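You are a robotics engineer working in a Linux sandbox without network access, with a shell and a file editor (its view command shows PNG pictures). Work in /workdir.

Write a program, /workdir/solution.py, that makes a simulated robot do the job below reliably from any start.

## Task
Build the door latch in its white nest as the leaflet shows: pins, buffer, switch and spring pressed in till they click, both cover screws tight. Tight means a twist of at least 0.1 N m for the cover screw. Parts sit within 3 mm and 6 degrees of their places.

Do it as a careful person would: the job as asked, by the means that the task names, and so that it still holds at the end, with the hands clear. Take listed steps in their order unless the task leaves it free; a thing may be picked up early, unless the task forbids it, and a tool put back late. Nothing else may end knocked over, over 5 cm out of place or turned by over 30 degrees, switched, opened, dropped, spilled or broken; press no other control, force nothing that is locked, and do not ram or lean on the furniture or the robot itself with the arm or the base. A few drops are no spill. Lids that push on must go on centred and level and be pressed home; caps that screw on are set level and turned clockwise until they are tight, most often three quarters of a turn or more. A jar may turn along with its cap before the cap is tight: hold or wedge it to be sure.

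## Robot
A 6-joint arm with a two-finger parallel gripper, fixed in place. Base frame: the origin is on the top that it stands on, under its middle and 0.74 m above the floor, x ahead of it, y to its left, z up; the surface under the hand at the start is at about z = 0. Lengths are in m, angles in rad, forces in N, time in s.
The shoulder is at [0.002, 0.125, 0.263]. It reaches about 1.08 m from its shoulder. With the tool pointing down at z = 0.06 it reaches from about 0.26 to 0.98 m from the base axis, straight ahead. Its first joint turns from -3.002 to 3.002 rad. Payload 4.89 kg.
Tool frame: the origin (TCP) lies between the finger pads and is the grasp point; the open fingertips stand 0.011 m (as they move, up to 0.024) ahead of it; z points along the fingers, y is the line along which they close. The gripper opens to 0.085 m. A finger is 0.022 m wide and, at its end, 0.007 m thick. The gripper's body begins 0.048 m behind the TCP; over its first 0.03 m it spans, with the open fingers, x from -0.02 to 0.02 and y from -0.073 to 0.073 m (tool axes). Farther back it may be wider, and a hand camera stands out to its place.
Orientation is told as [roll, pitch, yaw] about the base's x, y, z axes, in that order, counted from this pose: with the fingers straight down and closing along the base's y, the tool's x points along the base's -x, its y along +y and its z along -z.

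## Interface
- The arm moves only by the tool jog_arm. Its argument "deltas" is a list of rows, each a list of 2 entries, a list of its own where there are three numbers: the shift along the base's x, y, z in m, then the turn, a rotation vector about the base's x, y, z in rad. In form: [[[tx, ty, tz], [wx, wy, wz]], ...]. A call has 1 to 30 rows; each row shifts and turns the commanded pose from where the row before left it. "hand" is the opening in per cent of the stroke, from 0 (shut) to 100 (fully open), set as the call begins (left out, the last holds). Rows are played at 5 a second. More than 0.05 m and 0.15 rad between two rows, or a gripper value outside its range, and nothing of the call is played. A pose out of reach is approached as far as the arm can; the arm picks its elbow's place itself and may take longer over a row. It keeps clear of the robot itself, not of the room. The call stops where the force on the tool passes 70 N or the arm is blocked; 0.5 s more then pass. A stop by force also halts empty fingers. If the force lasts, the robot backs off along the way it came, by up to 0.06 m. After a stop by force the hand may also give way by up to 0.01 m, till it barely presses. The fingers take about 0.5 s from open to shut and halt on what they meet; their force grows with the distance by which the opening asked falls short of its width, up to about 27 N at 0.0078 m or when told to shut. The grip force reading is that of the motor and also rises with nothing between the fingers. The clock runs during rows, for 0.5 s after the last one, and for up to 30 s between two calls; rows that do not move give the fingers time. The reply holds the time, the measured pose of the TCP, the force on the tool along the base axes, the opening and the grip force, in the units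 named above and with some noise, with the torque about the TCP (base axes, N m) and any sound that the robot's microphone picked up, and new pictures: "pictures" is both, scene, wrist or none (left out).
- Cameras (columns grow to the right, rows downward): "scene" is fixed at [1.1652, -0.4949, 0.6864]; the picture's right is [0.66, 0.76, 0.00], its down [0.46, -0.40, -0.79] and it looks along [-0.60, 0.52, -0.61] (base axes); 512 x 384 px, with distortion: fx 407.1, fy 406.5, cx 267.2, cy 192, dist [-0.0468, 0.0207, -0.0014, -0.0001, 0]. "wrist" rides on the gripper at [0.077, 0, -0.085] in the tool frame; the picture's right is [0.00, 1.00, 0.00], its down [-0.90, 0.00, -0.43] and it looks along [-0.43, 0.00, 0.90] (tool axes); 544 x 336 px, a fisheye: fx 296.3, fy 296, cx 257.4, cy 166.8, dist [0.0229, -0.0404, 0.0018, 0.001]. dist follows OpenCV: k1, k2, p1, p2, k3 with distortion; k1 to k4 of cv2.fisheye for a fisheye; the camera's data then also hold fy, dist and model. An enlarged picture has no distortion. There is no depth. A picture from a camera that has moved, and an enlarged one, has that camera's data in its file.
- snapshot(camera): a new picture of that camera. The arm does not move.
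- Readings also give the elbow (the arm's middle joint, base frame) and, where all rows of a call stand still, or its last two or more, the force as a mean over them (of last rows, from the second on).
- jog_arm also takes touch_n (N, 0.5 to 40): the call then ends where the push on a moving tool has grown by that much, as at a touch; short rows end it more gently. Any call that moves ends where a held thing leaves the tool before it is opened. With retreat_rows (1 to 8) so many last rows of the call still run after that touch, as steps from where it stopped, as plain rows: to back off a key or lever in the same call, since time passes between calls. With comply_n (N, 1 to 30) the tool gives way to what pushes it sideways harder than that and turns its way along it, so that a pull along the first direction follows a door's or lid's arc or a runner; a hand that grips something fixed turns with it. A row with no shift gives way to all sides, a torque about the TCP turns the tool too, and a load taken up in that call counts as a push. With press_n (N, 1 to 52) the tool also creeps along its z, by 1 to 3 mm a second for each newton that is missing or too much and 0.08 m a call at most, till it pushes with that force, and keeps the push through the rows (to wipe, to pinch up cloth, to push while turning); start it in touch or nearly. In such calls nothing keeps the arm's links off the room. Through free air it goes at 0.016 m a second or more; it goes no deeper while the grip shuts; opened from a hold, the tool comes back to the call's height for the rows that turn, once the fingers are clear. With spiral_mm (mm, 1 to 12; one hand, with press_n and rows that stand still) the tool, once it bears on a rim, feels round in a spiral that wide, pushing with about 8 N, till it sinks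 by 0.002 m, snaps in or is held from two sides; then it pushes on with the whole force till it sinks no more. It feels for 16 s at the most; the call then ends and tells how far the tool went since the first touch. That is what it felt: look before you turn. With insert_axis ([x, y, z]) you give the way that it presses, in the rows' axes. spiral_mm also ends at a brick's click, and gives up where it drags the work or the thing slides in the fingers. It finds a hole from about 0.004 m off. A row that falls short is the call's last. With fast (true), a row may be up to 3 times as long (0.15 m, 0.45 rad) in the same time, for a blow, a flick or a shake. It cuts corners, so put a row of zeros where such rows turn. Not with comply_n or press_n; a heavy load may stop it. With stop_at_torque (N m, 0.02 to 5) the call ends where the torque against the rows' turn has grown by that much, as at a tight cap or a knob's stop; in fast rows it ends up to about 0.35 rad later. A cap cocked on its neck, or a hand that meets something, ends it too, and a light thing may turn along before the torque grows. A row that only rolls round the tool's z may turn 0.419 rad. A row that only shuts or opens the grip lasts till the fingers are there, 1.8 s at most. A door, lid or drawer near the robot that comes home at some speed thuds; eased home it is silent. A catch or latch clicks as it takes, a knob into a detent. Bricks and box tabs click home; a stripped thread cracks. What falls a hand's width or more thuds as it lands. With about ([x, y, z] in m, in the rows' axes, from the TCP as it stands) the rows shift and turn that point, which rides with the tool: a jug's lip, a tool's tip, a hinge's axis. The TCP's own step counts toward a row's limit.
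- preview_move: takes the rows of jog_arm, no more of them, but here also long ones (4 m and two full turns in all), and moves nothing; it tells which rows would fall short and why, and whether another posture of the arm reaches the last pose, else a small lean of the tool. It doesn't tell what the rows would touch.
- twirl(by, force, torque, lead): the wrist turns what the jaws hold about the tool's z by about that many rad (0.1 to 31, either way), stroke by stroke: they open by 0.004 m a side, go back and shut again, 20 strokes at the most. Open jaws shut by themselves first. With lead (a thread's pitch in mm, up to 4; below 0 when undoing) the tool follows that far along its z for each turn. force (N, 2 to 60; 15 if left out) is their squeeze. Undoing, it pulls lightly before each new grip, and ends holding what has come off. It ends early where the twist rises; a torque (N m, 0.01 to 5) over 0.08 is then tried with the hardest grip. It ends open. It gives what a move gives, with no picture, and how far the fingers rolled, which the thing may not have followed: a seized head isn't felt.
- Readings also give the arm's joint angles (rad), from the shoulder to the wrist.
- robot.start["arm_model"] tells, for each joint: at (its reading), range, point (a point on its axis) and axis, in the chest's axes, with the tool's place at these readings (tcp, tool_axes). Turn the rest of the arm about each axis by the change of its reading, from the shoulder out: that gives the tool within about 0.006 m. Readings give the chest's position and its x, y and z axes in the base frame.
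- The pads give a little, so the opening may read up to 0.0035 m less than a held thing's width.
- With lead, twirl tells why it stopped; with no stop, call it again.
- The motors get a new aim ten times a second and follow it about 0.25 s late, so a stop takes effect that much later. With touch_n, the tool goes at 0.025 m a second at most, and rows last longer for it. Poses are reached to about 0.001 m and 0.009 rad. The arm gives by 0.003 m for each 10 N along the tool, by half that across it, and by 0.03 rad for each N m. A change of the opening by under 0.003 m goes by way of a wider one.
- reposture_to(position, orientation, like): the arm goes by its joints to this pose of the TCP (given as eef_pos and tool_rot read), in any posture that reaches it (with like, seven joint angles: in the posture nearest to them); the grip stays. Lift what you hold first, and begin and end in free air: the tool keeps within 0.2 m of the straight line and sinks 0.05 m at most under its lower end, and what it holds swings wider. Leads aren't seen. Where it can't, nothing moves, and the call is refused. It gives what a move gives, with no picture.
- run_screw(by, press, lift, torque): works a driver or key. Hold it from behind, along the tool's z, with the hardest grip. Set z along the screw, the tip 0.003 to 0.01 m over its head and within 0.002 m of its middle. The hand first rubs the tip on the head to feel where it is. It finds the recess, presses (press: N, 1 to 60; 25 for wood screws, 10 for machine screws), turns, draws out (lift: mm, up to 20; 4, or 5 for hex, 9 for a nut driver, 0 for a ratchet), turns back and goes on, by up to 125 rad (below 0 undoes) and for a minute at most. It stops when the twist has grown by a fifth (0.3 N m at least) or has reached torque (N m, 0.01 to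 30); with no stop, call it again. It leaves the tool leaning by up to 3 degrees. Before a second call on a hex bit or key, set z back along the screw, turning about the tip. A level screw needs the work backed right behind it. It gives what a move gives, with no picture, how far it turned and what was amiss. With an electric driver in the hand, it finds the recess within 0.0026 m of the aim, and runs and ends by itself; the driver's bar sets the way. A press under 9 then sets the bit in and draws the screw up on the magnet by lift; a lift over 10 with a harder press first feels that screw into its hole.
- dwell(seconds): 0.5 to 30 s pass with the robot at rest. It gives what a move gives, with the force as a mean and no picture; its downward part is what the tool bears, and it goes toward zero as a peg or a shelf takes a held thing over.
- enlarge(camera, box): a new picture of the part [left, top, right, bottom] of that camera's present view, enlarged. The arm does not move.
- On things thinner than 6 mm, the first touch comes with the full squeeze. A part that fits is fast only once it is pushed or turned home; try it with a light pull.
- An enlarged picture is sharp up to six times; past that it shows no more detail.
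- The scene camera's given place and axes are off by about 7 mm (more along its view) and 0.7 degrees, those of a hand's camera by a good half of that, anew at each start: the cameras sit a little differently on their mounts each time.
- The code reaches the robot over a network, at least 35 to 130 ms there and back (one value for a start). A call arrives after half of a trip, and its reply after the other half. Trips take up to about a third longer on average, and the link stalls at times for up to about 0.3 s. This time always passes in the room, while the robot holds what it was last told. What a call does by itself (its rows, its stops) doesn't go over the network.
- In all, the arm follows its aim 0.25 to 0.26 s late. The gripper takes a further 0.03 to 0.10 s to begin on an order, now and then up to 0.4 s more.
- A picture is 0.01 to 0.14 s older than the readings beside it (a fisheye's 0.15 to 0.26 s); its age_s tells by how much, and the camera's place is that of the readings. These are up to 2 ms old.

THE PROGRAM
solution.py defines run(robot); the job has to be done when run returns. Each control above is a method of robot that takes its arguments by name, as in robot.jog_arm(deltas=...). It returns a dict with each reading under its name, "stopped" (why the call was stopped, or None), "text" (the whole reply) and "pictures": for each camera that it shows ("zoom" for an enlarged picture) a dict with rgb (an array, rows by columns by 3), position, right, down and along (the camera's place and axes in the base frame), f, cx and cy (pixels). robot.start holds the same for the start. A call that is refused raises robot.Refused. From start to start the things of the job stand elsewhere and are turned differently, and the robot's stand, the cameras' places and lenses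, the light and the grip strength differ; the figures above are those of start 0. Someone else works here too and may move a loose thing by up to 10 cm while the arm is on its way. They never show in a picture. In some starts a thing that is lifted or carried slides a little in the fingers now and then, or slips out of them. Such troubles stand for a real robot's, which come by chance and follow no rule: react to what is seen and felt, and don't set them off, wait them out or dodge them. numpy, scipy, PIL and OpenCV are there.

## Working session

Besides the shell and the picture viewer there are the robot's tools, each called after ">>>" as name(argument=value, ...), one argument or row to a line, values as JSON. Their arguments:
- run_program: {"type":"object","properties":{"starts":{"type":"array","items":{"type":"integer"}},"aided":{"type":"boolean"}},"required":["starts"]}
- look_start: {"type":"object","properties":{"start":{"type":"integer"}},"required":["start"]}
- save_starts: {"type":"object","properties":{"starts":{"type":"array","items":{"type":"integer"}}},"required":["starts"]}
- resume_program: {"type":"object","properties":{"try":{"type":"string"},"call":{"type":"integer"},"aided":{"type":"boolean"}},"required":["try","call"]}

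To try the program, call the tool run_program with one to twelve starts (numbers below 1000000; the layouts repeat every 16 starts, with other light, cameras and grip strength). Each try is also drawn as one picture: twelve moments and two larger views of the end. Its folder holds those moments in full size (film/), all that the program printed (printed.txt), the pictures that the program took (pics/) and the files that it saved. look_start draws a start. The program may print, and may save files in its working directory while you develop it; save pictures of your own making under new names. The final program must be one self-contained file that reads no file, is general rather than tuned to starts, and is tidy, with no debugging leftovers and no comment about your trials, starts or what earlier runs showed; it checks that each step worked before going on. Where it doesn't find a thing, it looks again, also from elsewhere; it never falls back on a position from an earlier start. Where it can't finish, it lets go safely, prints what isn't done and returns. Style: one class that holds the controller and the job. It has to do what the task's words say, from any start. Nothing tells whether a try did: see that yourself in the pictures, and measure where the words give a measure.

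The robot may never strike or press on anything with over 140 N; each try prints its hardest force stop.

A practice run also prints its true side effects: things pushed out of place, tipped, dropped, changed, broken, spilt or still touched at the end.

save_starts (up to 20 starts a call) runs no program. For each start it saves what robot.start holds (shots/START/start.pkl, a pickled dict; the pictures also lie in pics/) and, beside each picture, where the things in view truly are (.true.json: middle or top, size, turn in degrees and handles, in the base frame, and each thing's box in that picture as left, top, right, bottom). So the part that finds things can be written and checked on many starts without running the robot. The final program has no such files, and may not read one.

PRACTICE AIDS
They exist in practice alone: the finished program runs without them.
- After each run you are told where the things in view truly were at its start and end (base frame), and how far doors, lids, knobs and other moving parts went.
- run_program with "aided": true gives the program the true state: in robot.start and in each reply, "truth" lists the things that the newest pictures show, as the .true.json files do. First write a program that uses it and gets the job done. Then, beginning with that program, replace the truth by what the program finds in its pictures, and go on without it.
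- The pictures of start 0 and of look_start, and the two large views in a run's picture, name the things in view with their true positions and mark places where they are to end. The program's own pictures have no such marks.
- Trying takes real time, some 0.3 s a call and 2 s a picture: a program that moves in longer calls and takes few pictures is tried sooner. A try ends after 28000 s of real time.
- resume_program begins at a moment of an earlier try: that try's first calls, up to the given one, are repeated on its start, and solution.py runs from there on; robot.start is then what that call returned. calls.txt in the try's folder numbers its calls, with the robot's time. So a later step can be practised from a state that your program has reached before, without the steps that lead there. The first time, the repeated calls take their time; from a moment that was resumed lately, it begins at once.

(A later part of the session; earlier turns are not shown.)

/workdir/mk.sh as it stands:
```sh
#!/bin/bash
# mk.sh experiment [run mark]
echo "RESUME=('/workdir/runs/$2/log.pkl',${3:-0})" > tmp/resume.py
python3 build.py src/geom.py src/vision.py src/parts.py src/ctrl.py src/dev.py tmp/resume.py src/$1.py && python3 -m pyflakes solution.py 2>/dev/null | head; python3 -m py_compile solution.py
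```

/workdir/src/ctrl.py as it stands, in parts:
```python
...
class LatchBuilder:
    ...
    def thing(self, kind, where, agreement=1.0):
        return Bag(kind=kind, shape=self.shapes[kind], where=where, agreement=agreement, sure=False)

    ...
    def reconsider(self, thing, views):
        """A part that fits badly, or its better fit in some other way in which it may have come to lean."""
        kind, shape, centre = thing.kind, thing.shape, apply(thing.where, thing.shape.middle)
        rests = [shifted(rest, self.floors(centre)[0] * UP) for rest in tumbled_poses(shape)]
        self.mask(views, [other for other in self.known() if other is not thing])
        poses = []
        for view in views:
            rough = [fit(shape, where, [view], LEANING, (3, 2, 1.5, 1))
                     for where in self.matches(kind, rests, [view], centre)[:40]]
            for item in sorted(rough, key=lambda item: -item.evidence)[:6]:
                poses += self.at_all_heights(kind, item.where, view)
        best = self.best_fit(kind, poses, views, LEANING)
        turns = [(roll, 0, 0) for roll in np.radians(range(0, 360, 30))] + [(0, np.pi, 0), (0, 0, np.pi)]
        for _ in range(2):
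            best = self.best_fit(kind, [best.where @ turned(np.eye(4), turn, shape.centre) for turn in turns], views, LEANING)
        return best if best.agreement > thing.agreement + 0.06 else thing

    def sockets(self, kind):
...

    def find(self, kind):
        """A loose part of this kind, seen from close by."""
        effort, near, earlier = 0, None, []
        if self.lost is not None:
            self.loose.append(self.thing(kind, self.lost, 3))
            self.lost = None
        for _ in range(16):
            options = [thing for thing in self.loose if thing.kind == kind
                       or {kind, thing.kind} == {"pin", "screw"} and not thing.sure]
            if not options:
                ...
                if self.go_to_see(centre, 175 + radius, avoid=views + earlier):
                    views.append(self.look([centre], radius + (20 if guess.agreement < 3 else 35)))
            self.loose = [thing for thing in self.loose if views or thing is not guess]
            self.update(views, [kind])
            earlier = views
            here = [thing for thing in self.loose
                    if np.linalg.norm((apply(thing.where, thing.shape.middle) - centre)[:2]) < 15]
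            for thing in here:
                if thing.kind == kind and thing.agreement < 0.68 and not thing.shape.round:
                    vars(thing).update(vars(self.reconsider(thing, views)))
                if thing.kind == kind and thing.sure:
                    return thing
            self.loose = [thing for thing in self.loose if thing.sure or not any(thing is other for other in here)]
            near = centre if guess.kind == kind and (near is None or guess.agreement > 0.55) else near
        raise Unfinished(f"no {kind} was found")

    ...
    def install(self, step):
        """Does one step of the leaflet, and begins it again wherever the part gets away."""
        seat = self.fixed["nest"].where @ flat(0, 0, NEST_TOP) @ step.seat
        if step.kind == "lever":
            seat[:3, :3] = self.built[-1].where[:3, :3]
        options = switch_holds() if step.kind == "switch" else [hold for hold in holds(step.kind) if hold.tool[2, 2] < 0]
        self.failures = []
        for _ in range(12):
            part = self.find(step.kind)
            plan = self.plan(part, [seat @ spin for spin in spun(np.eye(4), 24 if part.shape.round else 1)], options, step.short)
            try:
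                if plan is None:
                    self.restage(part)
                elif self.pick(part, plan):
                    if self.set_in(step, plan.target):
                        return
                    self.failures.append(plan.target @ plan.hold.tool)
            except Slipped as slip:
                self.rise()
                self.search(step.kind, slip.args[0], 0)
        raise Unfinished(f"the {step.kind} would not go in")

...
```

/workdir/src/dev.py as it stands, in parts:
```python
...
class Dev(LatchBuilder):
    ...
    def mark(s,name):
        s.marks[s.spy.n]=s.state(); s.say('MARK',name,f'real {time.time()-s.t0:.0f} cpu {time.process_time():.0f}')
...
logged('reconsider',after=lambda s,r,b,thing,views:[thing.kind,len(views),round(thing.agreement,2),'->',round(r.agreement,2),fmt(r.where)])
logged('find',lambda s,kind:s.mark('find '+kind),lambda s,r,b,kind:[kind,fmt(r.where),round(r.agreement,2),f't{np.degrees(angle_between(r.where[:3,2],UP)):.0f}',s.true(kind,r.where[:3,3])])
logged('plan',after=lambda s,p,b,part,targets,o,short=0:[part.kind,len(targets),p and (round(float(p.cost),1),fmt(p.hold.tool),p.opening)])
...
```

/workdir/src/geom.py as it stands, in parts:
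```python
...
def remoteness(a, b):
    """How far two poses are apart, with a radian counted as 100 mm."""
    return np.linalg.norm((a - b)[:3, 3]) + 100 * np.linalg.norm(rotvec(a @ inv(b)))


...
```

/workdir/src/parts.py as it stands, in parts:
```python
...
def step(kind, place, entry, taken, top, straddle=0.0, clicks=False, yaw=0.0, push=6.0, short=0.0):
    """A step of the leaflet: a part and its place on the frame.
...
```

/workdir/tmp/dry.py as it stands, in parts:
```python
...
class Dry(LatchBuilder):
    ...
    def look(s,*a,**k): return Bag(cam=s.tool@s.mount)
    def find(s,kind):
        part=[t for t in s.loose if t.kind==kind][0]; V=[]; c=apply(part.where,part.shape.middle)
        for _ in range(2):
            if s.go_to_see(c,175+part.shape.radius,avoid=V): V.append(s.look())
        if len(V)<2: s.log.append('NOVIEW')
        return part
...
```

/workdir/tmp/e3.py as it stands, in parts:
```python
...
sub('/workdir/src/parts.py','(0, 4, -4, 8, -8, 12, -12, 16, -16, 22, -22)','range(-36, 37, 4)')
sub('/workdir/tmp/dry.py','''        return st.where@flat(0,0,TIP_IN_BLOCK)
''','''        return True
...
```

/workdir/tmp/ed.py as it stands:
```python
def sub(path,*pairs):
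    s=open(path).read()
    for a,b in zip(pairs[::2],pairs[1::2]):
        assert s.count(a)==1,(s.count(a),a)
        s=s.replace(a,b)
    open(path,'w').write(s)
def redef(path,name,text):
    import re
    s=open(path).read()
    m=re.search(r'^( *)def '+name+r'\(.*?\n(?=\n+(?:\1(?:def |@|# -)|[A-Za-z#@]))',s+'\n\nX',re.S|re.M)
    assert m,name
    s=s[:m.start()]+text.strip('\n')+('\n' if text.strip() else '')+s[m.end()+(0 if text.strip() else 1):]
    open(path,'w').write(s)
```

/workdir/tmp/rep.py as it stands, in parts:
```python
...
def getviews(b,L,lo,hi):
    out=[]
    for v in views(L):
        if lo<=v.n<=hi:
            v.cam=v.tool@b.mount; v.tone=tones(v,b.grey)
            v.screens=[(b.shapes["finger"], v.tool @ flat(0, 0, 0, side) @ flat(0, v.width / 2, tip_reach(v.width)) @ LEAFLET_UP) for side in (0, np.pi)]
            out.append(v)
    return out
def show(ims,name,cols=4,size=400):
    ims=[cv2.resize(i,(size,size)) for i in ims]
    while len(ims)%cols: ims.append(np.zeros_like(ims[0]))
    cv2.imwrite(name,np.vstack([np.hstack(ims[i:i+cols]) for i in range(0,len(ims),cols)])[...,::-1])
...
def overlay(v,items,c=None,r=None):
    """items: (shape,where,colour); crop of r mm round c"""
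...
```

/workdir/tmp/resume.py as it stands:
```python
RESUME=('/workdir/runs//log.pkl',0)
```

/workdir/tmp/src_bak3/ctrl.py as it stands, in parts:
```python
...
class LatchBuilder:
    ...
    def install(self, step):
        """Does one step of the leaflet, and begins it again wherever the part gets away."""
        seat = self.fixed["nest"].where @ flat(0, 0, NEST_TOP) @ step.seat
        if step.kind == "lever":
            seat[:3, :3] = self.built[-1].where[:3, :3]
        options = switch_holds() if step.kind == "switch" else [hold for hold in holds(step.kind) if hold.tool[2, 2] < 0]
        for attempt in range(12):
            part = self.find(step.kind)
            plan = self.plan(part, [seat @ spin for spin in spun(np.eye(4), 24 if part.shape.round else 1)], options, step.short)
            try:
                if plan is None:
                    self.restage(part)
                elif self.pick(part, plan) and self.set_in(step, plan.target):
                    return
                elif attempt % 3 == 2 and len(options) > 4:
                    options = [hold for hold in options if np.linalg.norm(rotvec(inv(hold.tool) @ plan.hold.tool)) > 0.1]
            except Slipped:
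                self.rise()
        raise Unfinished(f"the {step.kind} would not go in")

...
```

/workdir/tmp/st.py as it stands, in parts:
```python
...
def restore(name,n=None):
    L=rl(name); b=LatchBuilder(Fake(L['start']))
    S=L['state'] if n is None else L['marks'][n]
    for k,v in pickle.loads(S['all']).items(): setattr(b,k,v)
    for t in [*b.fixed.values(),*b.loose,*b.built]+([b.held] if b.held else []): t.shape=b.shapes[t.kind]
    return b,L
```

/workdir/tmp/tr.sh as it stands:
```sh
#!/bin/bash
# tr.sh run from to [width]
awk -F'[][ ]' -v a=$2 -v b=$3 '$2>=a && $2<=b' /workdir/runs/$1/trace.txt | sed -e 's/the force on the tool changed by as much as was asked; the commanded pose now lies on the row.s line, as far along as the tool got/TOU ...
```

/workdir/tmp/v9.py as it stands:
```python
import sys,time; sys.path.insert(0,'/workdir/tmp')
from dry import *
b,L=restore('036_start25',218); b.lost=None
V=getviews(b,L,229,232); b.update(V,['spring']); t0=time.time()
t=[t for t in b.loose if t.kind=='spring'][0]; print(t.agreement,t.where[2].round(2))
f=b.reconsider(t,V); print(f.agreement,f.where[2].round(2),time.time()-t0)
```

```bash
cd /workdir; export OMP_NUM_THREADS=1 OPENBLAS_NUM_THREADS=1; sed -i "s/\.max(1) < [0-9.]*, :3\]/.max(1) < 0.01, :3]/" src/geom.py; python3 - <<'E'
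import sys; sys.path.insert(0,'tmp')
from ed import *
P='src/ctrl.py'
sub(P,'''        return best if best.agreement > thing.agreement + 0.06 else thing
''','''        return best if best.agreement > thing.agreement + (0.04 if remoteness(best.where, thing.where) > 25 else 0.1) else thing
''','''    def find(self, kind):
        """A loose part of this kind, seen from close by."""''','''    def find(self, kind, doubt):
        """A loose part of this kind, seen from close by; a fit that agrees less than `doubt` is thought over."""''',
'thing.agreement < 0.68 and not','thing.agreement < doubt and not','''        for _ in range(12):
            part = self.find(step.kind)
''','''        for attempt in range(12):
            part = self.find(step.kind, 0.8 if attempt else 0.66)
''')
sub('src/dev.py',"lambda s,kind:s.mark('find '+kind),lambda s,r,b,kind:","lambda s,kind,d:s.mark('find '+kind),lambda s,r,b,kind,d:")
sub('tmp/dry.py','def find(s,kind):','def find(s,kind,d):')
E
python3 tmp/v9.py; ./mk.sh x_drop; python3 tmp/lint.py; python3 tmp/dry.py 0,1,3,4,5,6,7 > tmp/d1.txt & python3 tmp/dry.py 8,9,10,11,12,13,14,15 > tmp/d2.txt; wait; cat tmp/d1.txt tmp/d2.txt | sed 's/ c-0//g; s/\[p0 /[/g'
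```

```text
0.6215449283111322 [0.11 0.36 0.93 0.69]
0.7919556774762613 [-0.03 -0.66  0.75 -0.28] 8.170925378799438
undefined []
self.? set()
unused ['__getattr__', 'build']
long [1525, 1639, 1762, 1921, 1928, 1931, 1951, 1956, 1958, 1964, 1979, 1985, 1986, 1987, 1990, 1996, 1999, 2019, 2054]
0 12 frame[w3] pin[w10] pin[w10] buffer[w15] switch[w22 c0] spring[p2 w12 c3] claw[w18 c1] pawl[p20 w22 c5] lever[w17 c4] cover[w6] screw[w11 c1] screw[w11] driver[p8 w42 c3] span4.7 span4.7 11s
1 12 frame[w3] pin[w10] pin[w10] buffer[w15] switch[w22 c0] spring[p12 w12 c2] claw[p20 w18 c5] pawl[w22 c2] lever[w17 c3] cover[w6] screw[w11 c0] screw[w11] driver[w42 c0] span4.7 span4.7 10s
3 12 frame[w3] pin[w10] pin[w10] buffer[w15] switch[w22 c0] spring[p12 w12 c2] claw[w18 c1] pawl[w22 c2] lever[w17 c3] cover[w6] screw[w11] screw[w11] driver[w42 c0] span4.7 span4.7 8s
4 12 frame[w3] pin[w10] pin[w10] buffer[w15] switch[w22 c0] spring[p12 w12 c2] claw[p30 w18 c7] pawl[w22 c2] lever[w17 c4] cover[p20 w6 c3] screw[w11] screw[w11 c0] driver[p8 w42 c3] span4.7 span4.7 11s
5 12 frame[w3] pin[w10 c0] pin[w10] buffer[w15] switch[w22 c0] spring[p12 w12 c2] claw[w18 c1] pawl[p20 w22 c6] lever[p10 w12 c7] cover[p10 w6 c1] screw[w11] screw[w11] driver[w42 c0] span4.7 span4.7 10s
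6 12 frame[w3] pin[w10] pin[w10] buffer[w15] switch[w22 c0] spring[p2 w12 c3] claw[w18 c1] pawl[p10 w5 c10] lever[w17 c4] cover[w6] screw[w11] screw[w11] driver[w42 c0] span4.7 span4.7 11s
7 12 frame[p20 w3 c3] pin[w10] pin[w10] buffer[w15] switch[w22 c0] spring[p12 w12 c3] claw[w18 c1] pawl[w22 c2] lever[w17 c4] cover[w6] screw[p10 w11 c2] screw[w11 c0] driver[p8- w42 c7] span4.7 span4.7 11s
8 12 frame[w3] pin[w10] pin[w10] buffer[p10 w15 c2] switch[w22 c0] spring[p12 w12 c2] claw[p20 w18 c5] pawl[w22 c2] lever[w17 c4] cover[w6 c0] screw[w11] screw[w11] driver[p12 w45 c10] span4.7 span4.7 14s
9 12 frame[w3] pin[w10] pin[w10] buffer[w15] switch[w22 c0] spring[w12 c15] t90->90 spring[p60 w12 c9] t12->12 spring[p12 w12 c2] claw[p10 w18 c5] pawl[w22 c2] lever[w17 c4] cover[w6] screw[w11] screw[w11] driver[w42 c0] span4.7 span4.7 14s
10 12 frame[w3] pin[w10] pin[w10] buffer[w19 c3] t90->90 buffer[p60 w15 c9] switch[w22 c0] spring[p12 w12 c2] claw[w18 c1] pawl[w22 c2] lever[w17 c4] cover[w6] screw[w11] screw[w11 c3] driver[w42 c0] span4.7 span4.7 15s
11 12 frame[w3] pin[w10] pin[w10] buffer[w15] switch[w22 c0] spring[p22 w12 c4] claw[w18 c1] pawl[w22 c2] lever[w17 c3] cover[w6 c1] screw[w13 c5] t77->77 screw[p67 w11 c6] screw[p20 w11 c3] driver[p32 w42 c11] span4.7 span4.2 24s
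12 12 frame[w3] pin[w10] pin[w10] buffer[w15] switch[w22 c0] spring[p2 w12 c4] claw[w18 c1] pawl[w22 c2] lever[w17 c3] cover[w6] screw[w11] screw[w11 c1] driver[w42 c0] span4.7 span4.7 9s
13 12 frame[w3] pin[w10] pin[w10] buffer[w15] switch[w22 c0] spring[p45 w12 c10] t90->90 spring[p60 w12 c9] t12->12 spring[p12 w12 c2] claw[w18 c1] pawl[w22 c2] lever[w17 c3] cover[w6] screw[w11] screw[w11] driver[w42 c0] span4.7 span4.7 13s
14 12 frame[w3] pin[w10 c1] pin[w10] buffer[w15] switch[w22 c0] spring[p12 w12 c2] claw[w18 c1] pawl[w22 c2] lever[w17 c3] cover[w6] screw[w11] screw[w11] driver[p12- w42 c10] span4.7 span4.7 9s
15 12 frame[w3] pin[w10] pin[w10] buffer[w15] switch[w22 c0] spring[p46 w26 c15] claw[w18 c1] pawl[w22 c2] lever[w17 c3] cover[w6] screw[w11] screw[w11] driver[p12 w42 c4] span4.7 span4.7 11s
```

```bash
cd /workdir; ./mk.sh x_all; cp -r src tmp/src_bak6
```

```text
(no output)
```

>>> run_program(
  starts=[40,43,34,39],
  aided=true,
)

```text
start 40: the program ran to its end; ended at 1414 s after 623 calls; force stops 0; side effects: none; picture: runs/038_start40/film.png
truly, at the start (base frame, m): latch frame middle [0.348, -0.62, 0.012], turned 105.0 degrees; latch claw middle [0.161, -0.954, 0.008], turned 105.0 degrees; latch pawl middle [0.213, -0.801, 0.008], turned 175.0 degrees; release lever middle [0.311, -0.835, 0.01], turned 11.0 degrees; latch cover middle [0.136, -0.496, 0.009], turned 42.0 degrees; pivot pin middle [0.412, -0.465, 0.015], turned 10.0 degrees; pivot pin middle [0.366, -0.389, 0.015], turned -6.0 degrees; rubber buffer middle [0.186, -0.357, 0.009], turned -160.0 degrees; micro switch middle [0.454, -0.525, 0.008], turned -12.0 degrees; pawl spring middle [0.344, -0.495, 0.007], turned -155.0 degrees; cover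 screw middle [0.297, -0.229, 0.008], turned -15.0 degrees; cover screw middle [0.382, -0.499, 0.008], turned -35.0 degrees
truly, at the end (base frame, m): latch frame middle [0.229, -0.6, 0.032], turned 90.0 degrees; latch claw middle [0.237, -0.613, 0.034], turned 91.0 degrees; latch pawl middle [0.236, -0.577, 0.034], turned 88.0 degrees; release lever middle [0.231, -0.551, 0.046], turned 88.0 degrees; latch cover middle [0.22, -0.6, 0.052], turned 90.0 degrees; pawl spring middle [0.243, -0.557, 0.028], turned 90.0 degrees; electric cross screwdriver middle [0.1, -0.324, 0.152], turned 67.0 degrees; way bar (green end pushed in: it drives in; red: o middle [0.111, -0.327, 0.102], slid to 0.005 (shut -0.005, open 0.005); electric cross screwdriver shaft middle [0.113, -0.327, 0.049], turned to 0.1 degrees (shut 0.0, open 360.0); tool block middle [0.075, -0.312, 0.035], turned 67.0 degrees; leaflet middle [-0.137, -0.59, 0.133], turned 91.0 degrees
truly, parts that move: way bar (green end pushed in: it drives in; red: o slides from -5 (shut) to 5 (open) mm: 5 at the start, 5 to 5 on the way, 5 at the end; electric cross screwdriver shaft turns from 0 (shut) to 360 (open) degrees: -0 at the start, -0 to 0.1 on the way, 0.1 at the end
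Stopped, as the screwdriver would not go back into its block. Not done: tightening the screws, clearing away.

start 43: the program ran to its end; ended at 1164 s after 508 calls; force stops 0; side effects: none; picture: runs/038_start43/film.png
truly, at the start (base frame, m): latch frame middle [0.473, -0.793, 0.012], turned 37.0 degrees; latch claw middle [0.348, -0.749, 0.008], turned 19.0 degrees; latch pawl middle [0.347, -0.861, 0.008], turned 48.0 degrees; release lever middle [0.195, -0.74, 0.01], turned 27.0 degrees; latch cover middle [0.111, -0.674, 0.009], turned 38.0 degrees; pivot pin middle [0.248, -0.369, 0.015], turned -140.0 degrees; pivot pin middle [0.463, -0.663, 0.015], turned 27.0 degrees; rubber buffer middle [0.293, -0.529, 0.009], turned -177.0 degrees; micro switch middle [0.157, -0.358, 0.008], turned 45.0 degrees; pawl spring middle [0.111, -0.564, 0.007], turned -96.0 degrees; cover screw middle [0.203, -0.523, 0.005], turned 159.0 degrees; cover screw middle [0.147, -0.549, 0.008], turned -150.0 degrees; electric cross screwdriver middle [-0.014, -0.464, 0.159], turned 131.0 degrees; way bar (green end pushed in: it drives in; red: o middle [-0.01, -0.461, 0.108], slid to 0.005 (shut -0.005, open 0.005); electric cross screwdriver shaft middle [-0.014, -0.465, 0.055], turned to -0.0 degrees (shut 0.0, open 360.0); tool block middle [-0.015, -0.465, 0.035], turned 131.0 degrees
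truly, at the end (base frame, m): latch frame middle [0.233, -0.615, 0.032], turned 135.0 degrees; latch claw middle [0.248, -0.619, 0.034], turned 135.0 degrees; latch pawl middle [0.221, -0.594, 0.034], turned 136.0 degrees; release lever middle [0.198, -0.58, 0.046], turned 136.0 degrees; latch cover middle [0.227, -0.621, 0.051], turned 135.0 degrees; pivot pin middle [0.257, -0.628, 0.035], turned -152.0 degrees; pivot pin middle [0.206, -0.603, 0.035], turned 42.0 degrees; rubber buffer middle [0.221, -0.627, 0.029], turned 153.0 degrees; micro switch middle [0.239, -0.649, 0.029], turned 135.0 degrees; pawl spring middle [0.213, -0.575, 0.028], turned 135.0 degrees; cover screw middle [0.176, -0.598, 0.048], turned -155.0 degrees; cover screw middle [0.25, -0.672, 0.047], turned 76.0 degrees; electric cross screwdriver middle [-0.014, -0.464, 0.159], turned 131.0 degrees; way bar (green end pushed in: it drives in; red: o middle [-0.01, -0.461, 0.108], slid to 0.005 (shut -0.005, open 0.005); leaflet middle [-0.095, -0.759, 0.133], turned 128.0 degrees; electric cross screwdriver shaft middle [-0.014, -0.465, 0.055], turned to -0.0 degrees (shut 0.0, open 360.0)
truly, parts that move: way bar (green end pushed in: it drives in; red: o slides from -5 (shut) to 5 (open) mm: 5 at the start, 5 to 5 on the way, 5 at the end; electric cross screwdriver shaft turns from 0 (shut) to 360 (open) degrees: -0 at the start, -0 to -0 on the way, -0 at the end
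Stopped, as no screw was found. Not done: setting in the screw, tightening the screws, clearing away.

start 34: the program ran to its end; ended at 1167 s after 393 calls; force stops 0; side effects: none; picture: runs/038_start34/film.png
truly, at the start (base frame, m): latch frame middle [0.465, 0.028, 0.012], turned 175.0 degrees; latch claw middle [0.338, 0.333, 0.008], turned -121.0 degrees; latch pawl middle [0.178, 0.164, 0.008], turned -22.0 degrees; release lever middle [0.256, 0.217, 0.01], turned -46.0 degrees; latch cover middle [0.48, 0.347, 0.009], turned 147.0 degrees; pivot pin middle [0.486, 0.121, 0.015], turned 18.0 degrees; pivot pin middle [0.619, 0.148, 0.015], turned -127.0 degrees; rubber buffer middle [0.7, 0.068, 0.009], turned -134.0 degrees; micro switch middle [0.898, 0.14, 0.008], turned -162.0 degrees; pawl spring middle [0.535, 0.115, 0.007], turned -13.0 degrees; cover screw middle [0.593, 0.065, 0.008], turned 103.0 degrees; cover screw middle [0.663, 0.335, 0.008], turned 106.0 degrees; electric cross screwdriver middle [0.813, 0.316, 0.159], turned -32.0 degrees; way bar (green end pushed in: it drives in; red: o middle [0.811, 0.312, 0.108], slid to 0.005 (shut -0.005, open 0.005); electric cross screwdriver shaft middle [0.814, 0.316, 0.055], turned to -0.0 degrees (shut 0.0, open 360.0); tool block middle [0.814, 0.317, 0.035], turned -32.0 degrees
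truly, at the end (base frame, m): latch frame middle [0.5, 0.22, 0.032], turned 0.0 degrees; latch claw middle [0.487, 0.211, 0.034], turned 0.0 degrees; latch pawl middle [0.523, 0.213, 0.034], turned -1.0 degrees; release lever middle [0.553, 0.223, 0.042], turned 12.0 degrees; latch cover middle [0.48, 0.347, 0.009], turned 147.0 degrees; pivot pin middle [0.474, 0.212, 0.035], turned -32.0 degrees; pivot pin middle [0.528, 0.23, 0.035], turned -157.0 degrees; rubber buffer middle [0.5, 0.237, 0.029], turned 165.0 degrees; micro switch middle [0.472, 0.239, 0.029], turned 1.0 degrees; pawl spring middle [0.543, 0.206, 0.028], turned 1.0 degrees; cover screw middle [0.593, 0.065, 0.008], turned 103.0 degrees; cover screw middle [0.663, 0.335, 0.008], turned 106.0 degrees; electric cross screwdriver middle [0.813, 0.316, 0.159], turned -32.0 degrees; way bar (green end pushed in: it drives in; red: o middle [0.811, 0.312, 0.108], slid to 0.005 (shut -0.005, open 0.005); electric cross screwdriver shaft middle [0.814, 0.316, 0.055], turned to -0.0 degrees (shut 0.0, open 360.0); tool block middle [0.814, 0.317, 0.035], turned -32.0 degrees
truly, parts that move: way bar (green end pushed in: it drives in; red: o slides from -5 (shut) to 5 (open) mm: 5 at the start, 5 to 5 on the way, 5 at the end; electric cross screwdriver shaft turns from 0 (shut) to 360 (open) degrees: -0 at the start, -0 to -0 on the way, -0 at the end
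Stopped, as the lever would not go in. Not done: setting in the lever, setting in the cover, setting in the screw, setting in the screw, tightening the screws, clearing away.

start 39: the program ran to its end; ended at 857 s after 419 calls; force stops 0; side effects: none; picture: runs/038_start39/film.png
truly, at the start (base frame, m): latch frame middle [0.341, 0.017, 0.012], turned 60.0 degrees; latch claw middle [0.319, 0.24, 0.008], turned -106.0 degrees; latch pawl middle [0.574, 0.233, 0.008], turned -81.0 degrees; release lever middle [0.407, 0.149, 0.01], turned -157.0 degrees; latch cover middle [0.723, 0.225, 0.009], turned -57.0 degrees; pivot pin middle [0.809, 0.203, 0.015], turned 161.0 degrees; pivot pin middle [0.668, -0.029, 0.015], turned 110.0 degrees; rubber buffer middle [0.751, -0.046, 0.009], turned 69.0 degrees; micro switch middle [0.522, 0.009, 0.008], turned -136.0 degrees; pawl spring middle [0.73, 0.098, 0.007], turned 114.0 degrees; cover screw middle [0.975, 0.156, 0.008], turned 172.0 degrees; cover screw middle [0.97, 0.11, 0.008], turned 177.0 degrees
truly, at the end (base frame, m): latch frame middle [0.6, 0.12, 0.032], turned 0.0 degrees; latch claw middle [0.587, 0.112, 0.034], turned 0.0 degrees; latch pawl middle [0.623, 0.113, 0.034], turned -2.0 degrees; release lever middle [0.648, 0.118, 0.046], turned -3.0 degrees; latch cover middle [0.6, 0.129, 0.052], turned 0.0 degrees; pivot pin middle [0.628, 0.13, 0.035], turned 160.0 degrees; pawl spring middle [0.643, 0.106, 0.028], turned 0.0 degrees; cover screw middle [0.652, 0.148, 0.042], turned -131.0 degrees; electric cross screwdriver middle [0.931, 0.227, 0.159], turned 15.0 degrees; way bar (green end pushed in: it drives in; red: o middle [0.931, 0.222, 0.108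], slid to 0.005 (shut -0.005, open 0.005); electric cross screwdriver shaft middle [0.929, 0.227, 0.055], turned to 0.0 degrees (shut 0.0, open 360.0); tool block middle [0.929, 0.227, 0.035], turned 15.0 degrees; leaflet middle [0.631, 0.447, 0.133], turned -4.0 degrees
truly, parts that move: way bar (green end pushed in: it drives in; red: o slides from -5 (shut) to 5 (open) mm: 5 at the start, 5 to 5 on the way, 5 at the end; electric cross screwdriver shaft turns from 0 (shut) to 360 (open) degrees: -0 at the start, -0 to -0 on the way, 0 at the end
The latch is built and both screws are tight.
```

```bash
cd /workdir; cat > tmp/t.sh <<'E'
#!/bin/bash
/workdir/tmp/tr.sh $1 $2 $3 ${4:-170} | grep -v "^\[[0-9]* [0-9]*s\]  .*TOUCH" | grep -v "MARK\|sits True\|set_in True\|engage\|stroke False" | sed "s/{centre: //; s/foot_top_z/z/; s/np.float64//g"
E
chmod +x tmp/t.sh; grep -n "DONE\|SLIPPED\|take_driver" runs/038_start40/trace.txt | cut -c1-100; tmp/t.sh 038_start40 340 700 | tail -60
```

```text
14:[50 155s] install DONE frame real 245 cpu 53 cpu4
26:[73 195s] install DONE pin real 295 cpu 55 cpu2
38:[95 232s] install DONE pin real 347 cpu 58 cpu2
50:[117 282s] install DONE buffer real 409 cpu 63 cpu5
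62:[136 322s] install DONE switch real 460 cpu 67 cpu4
75:[157 367s] install DONE spring real 521 cpu 78 cpu11
87:[177 411s] install DONE claw real 590 cpu 81 cpu3
109:[213 496s] install DONE pawl real 714 cpu 98 cpu16
121:[231 536s] install DONE lever real 775 cpu 101 cpu3
135:[254 575s] install DONE cover real 834 cpu 104 cpu3
152:[282 639s] install DONE screw real 957 cpu 109 cpu5
165:[304 690s] install DONE screw real 1055 cpu 110 cpu2
170:[325 744s] take_driver None 
[341 784s]  {press_n: 7, spiral_mm: 2.5} | went: [-0.0002, -0.0002, -0.002] F [-2.6, 0.5, 3.2] w 0.0422
[354 809s] look_at_hold 7.87 0.38 -1.46 /-0.2 2.3 -0.0; 0.87 
[360 818s] free_turn 201.60 -651.80 50.07 /0.0 0.0 165.0; 4.71 
[362 820s] look_at_hold -7.03 -0.70 -4.49 /0.4 -2.5 0.1; 0.5 
[366 827s] look_at_hold -0.15 0.31 -0.03 /-0.2 -0.1 -0.0; 0.42 
[366 827s] gauge_tip -38.41 -1.41 188.48 /121.5 121.6 13.0; 
[403 905s] free_turn 201.60 -651.80 50.07 /0.0 0.0 165.0; 4.71 
[405 907s] look_at_hold -9.42 -0.33 6.99 /0.1 -2.7 0.0; 0.58 
[409 914s] look_at_hold 0.72 -0.06 0.17 /0.0 0.4 0.0; 0.42 
[409 914s] gauge_tip -45.25 -1.68 188.06 /120.2 120.4 15.5; 
[412 920s]  {fast: True, stop_at_torque: 0.1} | row 8: the torque grew by the amount asked F [-0.1, 0.4, -2.2] w 0.0422
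[416 926s] stroke True 2.43 0.97 -3.37 /0.8 -0.5 -130.6; 2.28 0.301 [-0.6  1.3  8.2] 
[417 928s] drive None cpu2
[417 928s] free_turn 201.41 -547.80 50.07 /0.0 0.0 165.0; 4.71 
[419 933s] look_at_hold -0.96 -0.11 1.87 /0.0 -0.4 0.0; 0.67 
[423 939s] look_at_hold 0.09 0.24 0.05 /-0.1 0.1 -0.0; 0.5 
[423 939s] gauge_tip -45.60 -1.51 187.91 /120.0 120.2 15.6; 
[475 1040s] look_at_hold 8.07 0.55 -1.08 /-0.3 2.4 -0.1; 1.0 
[479 1053s]  {press_n: 7, spiral_mm: 2.5} | went: [0.0018, 0.0023, -0.022] / row 3: SANK F [0.0, 0.9, -2.1] w 0.0422
[480 1055s] free_turn 201.41 -547.80 50.07 /0.0 0.0 165.0; 4.71 
[482 1057s] look_at_hold -8.57 0.59 4.08 /-0.3 -2.5 -0.1; 0.75 
[486 1063s] look_at_hold -2.39 -0.30 -0.63 /0.1 -1.3 0.0; 0.53 
[486 1063s] gauge_tip -48.16 -0.68 188.85 /119.1 119.2 16.6; 
[490 1069s]  {fast: True, stop_at_torque: 0.1} | row 5: the torque grew by the amount asked F [0.2, 0.1, -3.6] w 0.0422
[521 1116s]  {fast: True, stop_at_torque: 0.1} | row 7: the torque grew by the amount asked F [-0.5, 0.0, -0.7] w 0.0422
[533 1134s] stroke True 0.53 -0.52 -2.89 /-1.3 -0.2 -179.0; 3.12 0.406 [ 0.7 -0.8  8.7] 
[534 1135s] drive None 
[536 1140s] look_at_hold 7.63 -0.31 -1.10 /0.2 2.0 0.0; 0.92 
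[539 1160s]  {press_n: 7, spiral_mm: 6} | went: [0.0007, 0.0063, -0.0003] F [-1.4, -2.0, 2.4] w 0.0422
[545 1172s] find_block True (79.04 -317.91 -0.00 /0.0 0.0 67.8;, [0.157, -0.493, 0.276], yaw: 143.0, tilt: 28, z: [0.207, 0.346]}) 
[547 1177s] look_at_hold -14.98 -0.72 -2.13 /0.3 -4.9 0.1; 0.67 
[552 1201s]  {press_n: 7, spiral_mm: 6} | went: [0.0038, 0.003, -0.0098] / row 3: SANK F [-1.0, -0.5, -3.9] w 0.0422
[558 1214s] find_block True (84.67 -315.63 -0.00 /0.0 0.0 67.2;, [0.158, -0.493, 0.276], yaw: 144.0, tilt: 29, z: [0.208, 0.345]}) 
[560 1218s] look_at_hold 6.72 -0.28 -1.10 /0.2 1.6 0.0; 0.92 
[563 1239s]  {press_n: 7, spiral_mm: 6} | went: [0.0015, 0.0055, -0.0001] F [-2.2, -1.3, 5.9] w 0.0422
[569 1252s] find_block True (84.53 -315.69 -0.00 /0.0 0.0 67.2;, [0.165, -0.489, 0.276], yaw: 145.0, tilt: 30, z: [0.208, 0.345]}) 
[571 1256s] look_at_hold 7.20 -0.08 -1.18 /0.1 1.9 0.0; 0.92 
[574 1277s]  {press_n: 7, spiral_mm: 6} | went: [0.0011, 0.0058, 0.0001] F [-2.3, -0.4, 3.5] w 0.0422
[576 1279s] return_driver UNFINISHED the screwdriver would not go back into its block
[579 1283s] look_at_hold 5.84 0.67 -1.76 /-0.3 1.2 -0.1; 0.92 
[580 1285s] move False 1 (1, 1, 2)
[582 1303s]  {press_n: 7, spiral_mm: 6} | went: [0.0011, 0.0061, 0.0001] F [-1.9, -1.7, 3.4] w 0.0422
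[588 1316s] find_block True (84.91 -315.75 -0.00 /0.0 0.0 67.3;, [0.167, -0.489, 0.276], yaw: 144.0, tilt: 30, z: [0.207, 0.344]}) 
[590 1320s] look_at_hold 2.25 -0.61 9.53 /0.2 0.9 0.1; 0.92 
[594 1342s]  {press_n: 7, spiral_mm: 6} | went: [-0.0043, 0.0039, -0.0002] F [-0.2, -0.8, 3.6] w 0.0422
[600 1354s] find_block True (85.19 -316.09 -0.00 /0.0 -0.0 67.2;, [0.165, -0.488, 0.278], yaw: 144.0, tilt: 30, z: [0.209, 0.346]}) 
[602 1359s] look_at_hold 8.07 0.46 -1.64 /-0.2 2.2 -0.0; 0.92 
[607 1380s]  {press_n: 7, spiral_mm: 6} | went: [0.0031, -0.0041, -0.0709] / row 3: SANK F [-0.1, 0.0, -3.2] w 0.0422
[613 1395s] find_block True (79.36 -313.52 -0.00 /0.0 -0.0 66.9;, [0.167, -0.488, 0.277], yaw: 145.0, tilt: 30, z: [0.208, 0.345]}) 
[615 1399s] look_at_hold 7.04 -0.35 -2.16 /0.2 1.9 0.0; 0.83 
[621 1412s] return_driver None cpu3
[623 1414s] END real 2303 cpu 122
```

View /workdir/runs/038_start40/film.png

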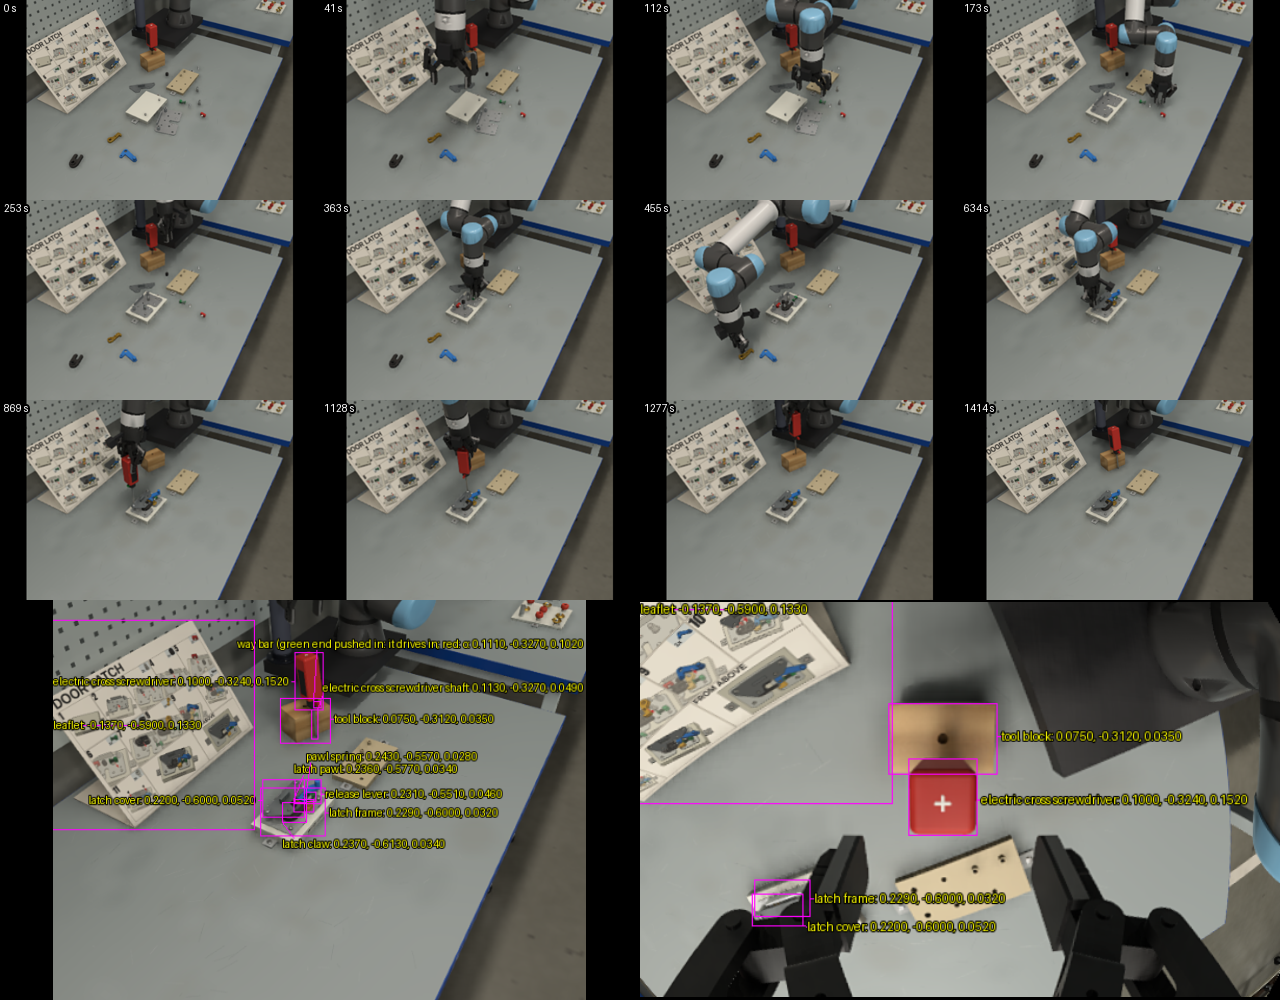

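```bash
cd /workdir; export OMP_NUM_THREADS=1 OPENBLAS_NUM_THREADS=1; cat > tmp/w1.py <<'E'
import sys,time; sys.path.insert(0,'/workdir/tmp')
from dry import *
ims=[]
for run,pick in (('038_start40',(0,1,2,-5,-2)),('038_start39',(0,1,-1))):
    b,L=restore(run,None)
    H=[v for v in L['views'] if v['held'] and v['held'][0]=='driver']
    print([v['n'] for v in H])
    for k in pick:
        h=H[k]; v=getviews(b,L,h['n'],h['n'])[0]
        ims.append(overlay(v,[(b.shapes['driver'],v.tool@h['held'][1],(0,255,0))]))
show(ims,'tmp/o.png',4,500)
E
python3 tmp/w1.py; tmp/t.sh 038_start40 304 345;  tmp/t.sh 038_start39 280 445
```

```text
[327, 331, 336, 354, 362, 366, 405, 409, 419, 423, 475, 482, 486, 536, 543, 545, 547, 556, 558, 560, 567, 569, 571, 579, 586, 588, 590, 598, 600, 602, 611, 613, 615]
[305, 309, 322, 342, 364, 368, 412]
[304 690s] inspect -0.48 -0.20 -0.67 /0.3 0.3 0.0; [0.201, -0.548, 0.047], yaw: -132.0, tilt: 0, z: [0.039, 0.055]} 
[304 690s] install DONE screw real 1055 cpu 110 cpu2
[308 698s] find_block True (78.64 -317.63 -0.00 /0.0 -0.0 67.8;, [0.079, -0.318, 0.055]}) 
[313 713s] close_on False 67.5 45 0.38 0.05 0.22 /-0.2 0.2 0.1; 
[318 724s] find_block True (78.75 -317.61 -0.00 /0.0 -0.0 67.8;, [0.079, -0.318, 0.055]}) 
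[323 739s] close_on True 42.5 45 0.06 0.08 -0.25 /0.1 0.1 0.3; 
[325 744s] take_driver None 
[325 744s] free_turn 201.60 -651.80 50.07 /0.0 0.0 165.0; 4.71 
[327 748s] look_at_hold -1.78 -1.16 8.87 /0.6 -0.1 0.1; 0.58 
[331 755s] look_at_hold 0.91 -0.07 0.18 /0.0 0.5 0.0; 0.42 
[331 755s] gauge_tip -38.97 -1.18 187.92 /121.4 121.5 13.0; 
[336 761s] look_at_hold 1.05 -0.15 0.17 /0.1 0.4 0.0; 0.67 
[341 784s]  {press_n: 7, spiral_mm: 2.5} | went: [-0.0002, -0.0002, -0.002] F [-2.6, 0.5, 3.2] w 0.0422
[280 576s] close_on True 10.7 11 -0.44 -0.18 -0.06 /0.0 0.1 0.1; 
[281 578s] pick True 10.7 
[281 578s] free_turn 651.99 147.85 40.12 /-0.0 -0.0 164.9; 4.71 
[283 584s] look_at_hold -0.40 -0.55 0.04 /0.5 -1.3 -0.1; 0.88 
[287 593s]  {press_n: 7, spiral_mm: 2.5} | went: [-0.0004, 0.0003, -0.0003] / row 3: SANK F [0.6, -1.0, -0.6] w 0.0107
[287 593s] lower True 0.14 -0.70 -0.82 /-0.2 0.3 -0.4; [ 0.6 -1.  -0.6] False 
[292 605s] inspect 0.28 -0.17 -0.82 /0.4 -0.1 -0.0; [0.652, 0.148, 0.047], yaw: 0.0, tilt: 0, z: [0.039, 0.055]} 
[292 605s] install DONE screw real 951 cpu 116 cpu5
[296 613s] find_block True (930.94 225.81 -0.00 /0.0 -0.0 14.6;, [0.931, 0.226, 0.055]}) 
[301 625s] close_on True 41.6 42 -0.14 -0.02 -0.52 /-0.0 -0.0 -0.3; 
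[303 629s] take_driver None 
[303 629s] free_turn 547.99 148.00 50.12 /0.0 0.0 165.0; 4.71 
[305 635s] look_at_hold -0.83 0.32 0.01 /-0.2 -0.3 0.1; 0.91 
[309 641s] look_at_hold -0.17 0.02 -0.11 /-0.0 -0.0 0.1; 0.92 
[309 641s] gauge_tip 25.88 0.34 190.80 /0.1 -172.4 0.4; 
[322 662s] look_at_hold 0.80 -0.76 4.46 /0.2 -0.1 -0.2; 0.9 
[342 701s] look_at_hold 0.50 0.24 0.06 /-0.1 -0.2 0.2; 0.87 
[358 736s]  {fast: True, stop_at_torque: 0.1} | row 3: the torque grew by the amount asked F [0.1, 0.2, -2.2] w 0.0416
[361 740s] stroke True 0.10 -1.54 -2.41 /-0.5 -0.1 -51.8; 0.9 0.24 [-0.5 -0.1  6.9] 
[362 742s] drive None 
[362 742s] free_turn 651.99 147.85 50.12 /0.0 0.0 165.0; 4.71 
[364 745s] look_at_hold 0.09 0.47 0.11 /-0.1 -0.3 0.2; 0.9 
[368 752s] look_at_hold 0.01 0.21 -0.13 /-0.1 0.1 -0.2; 0.84 
[368 752s] gauge_tip 27.37 0.51 195.97 /0.1 -172.9 0.4; 
[406 834s]  {fast: True, stop_at_torque: 0.1} | row 8: the torque grew by the amount asked F [-0.9, 0.6, -0.6] w 0.0416
[409 839s] stroke True -0.72 0.12 -2.68 /-0.3 -0.2 -127.7; 2.23 0.223 [-2.  -0.4 11.3] 
[410 840s] drive None 
[412 844s] look_at_hold -0.43 0.50 0.19 /-0.2 -0.9 -0.1; 0.94 
[417 854s] return_driver None 
[419 856s] END real 1452 cpu 119
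```

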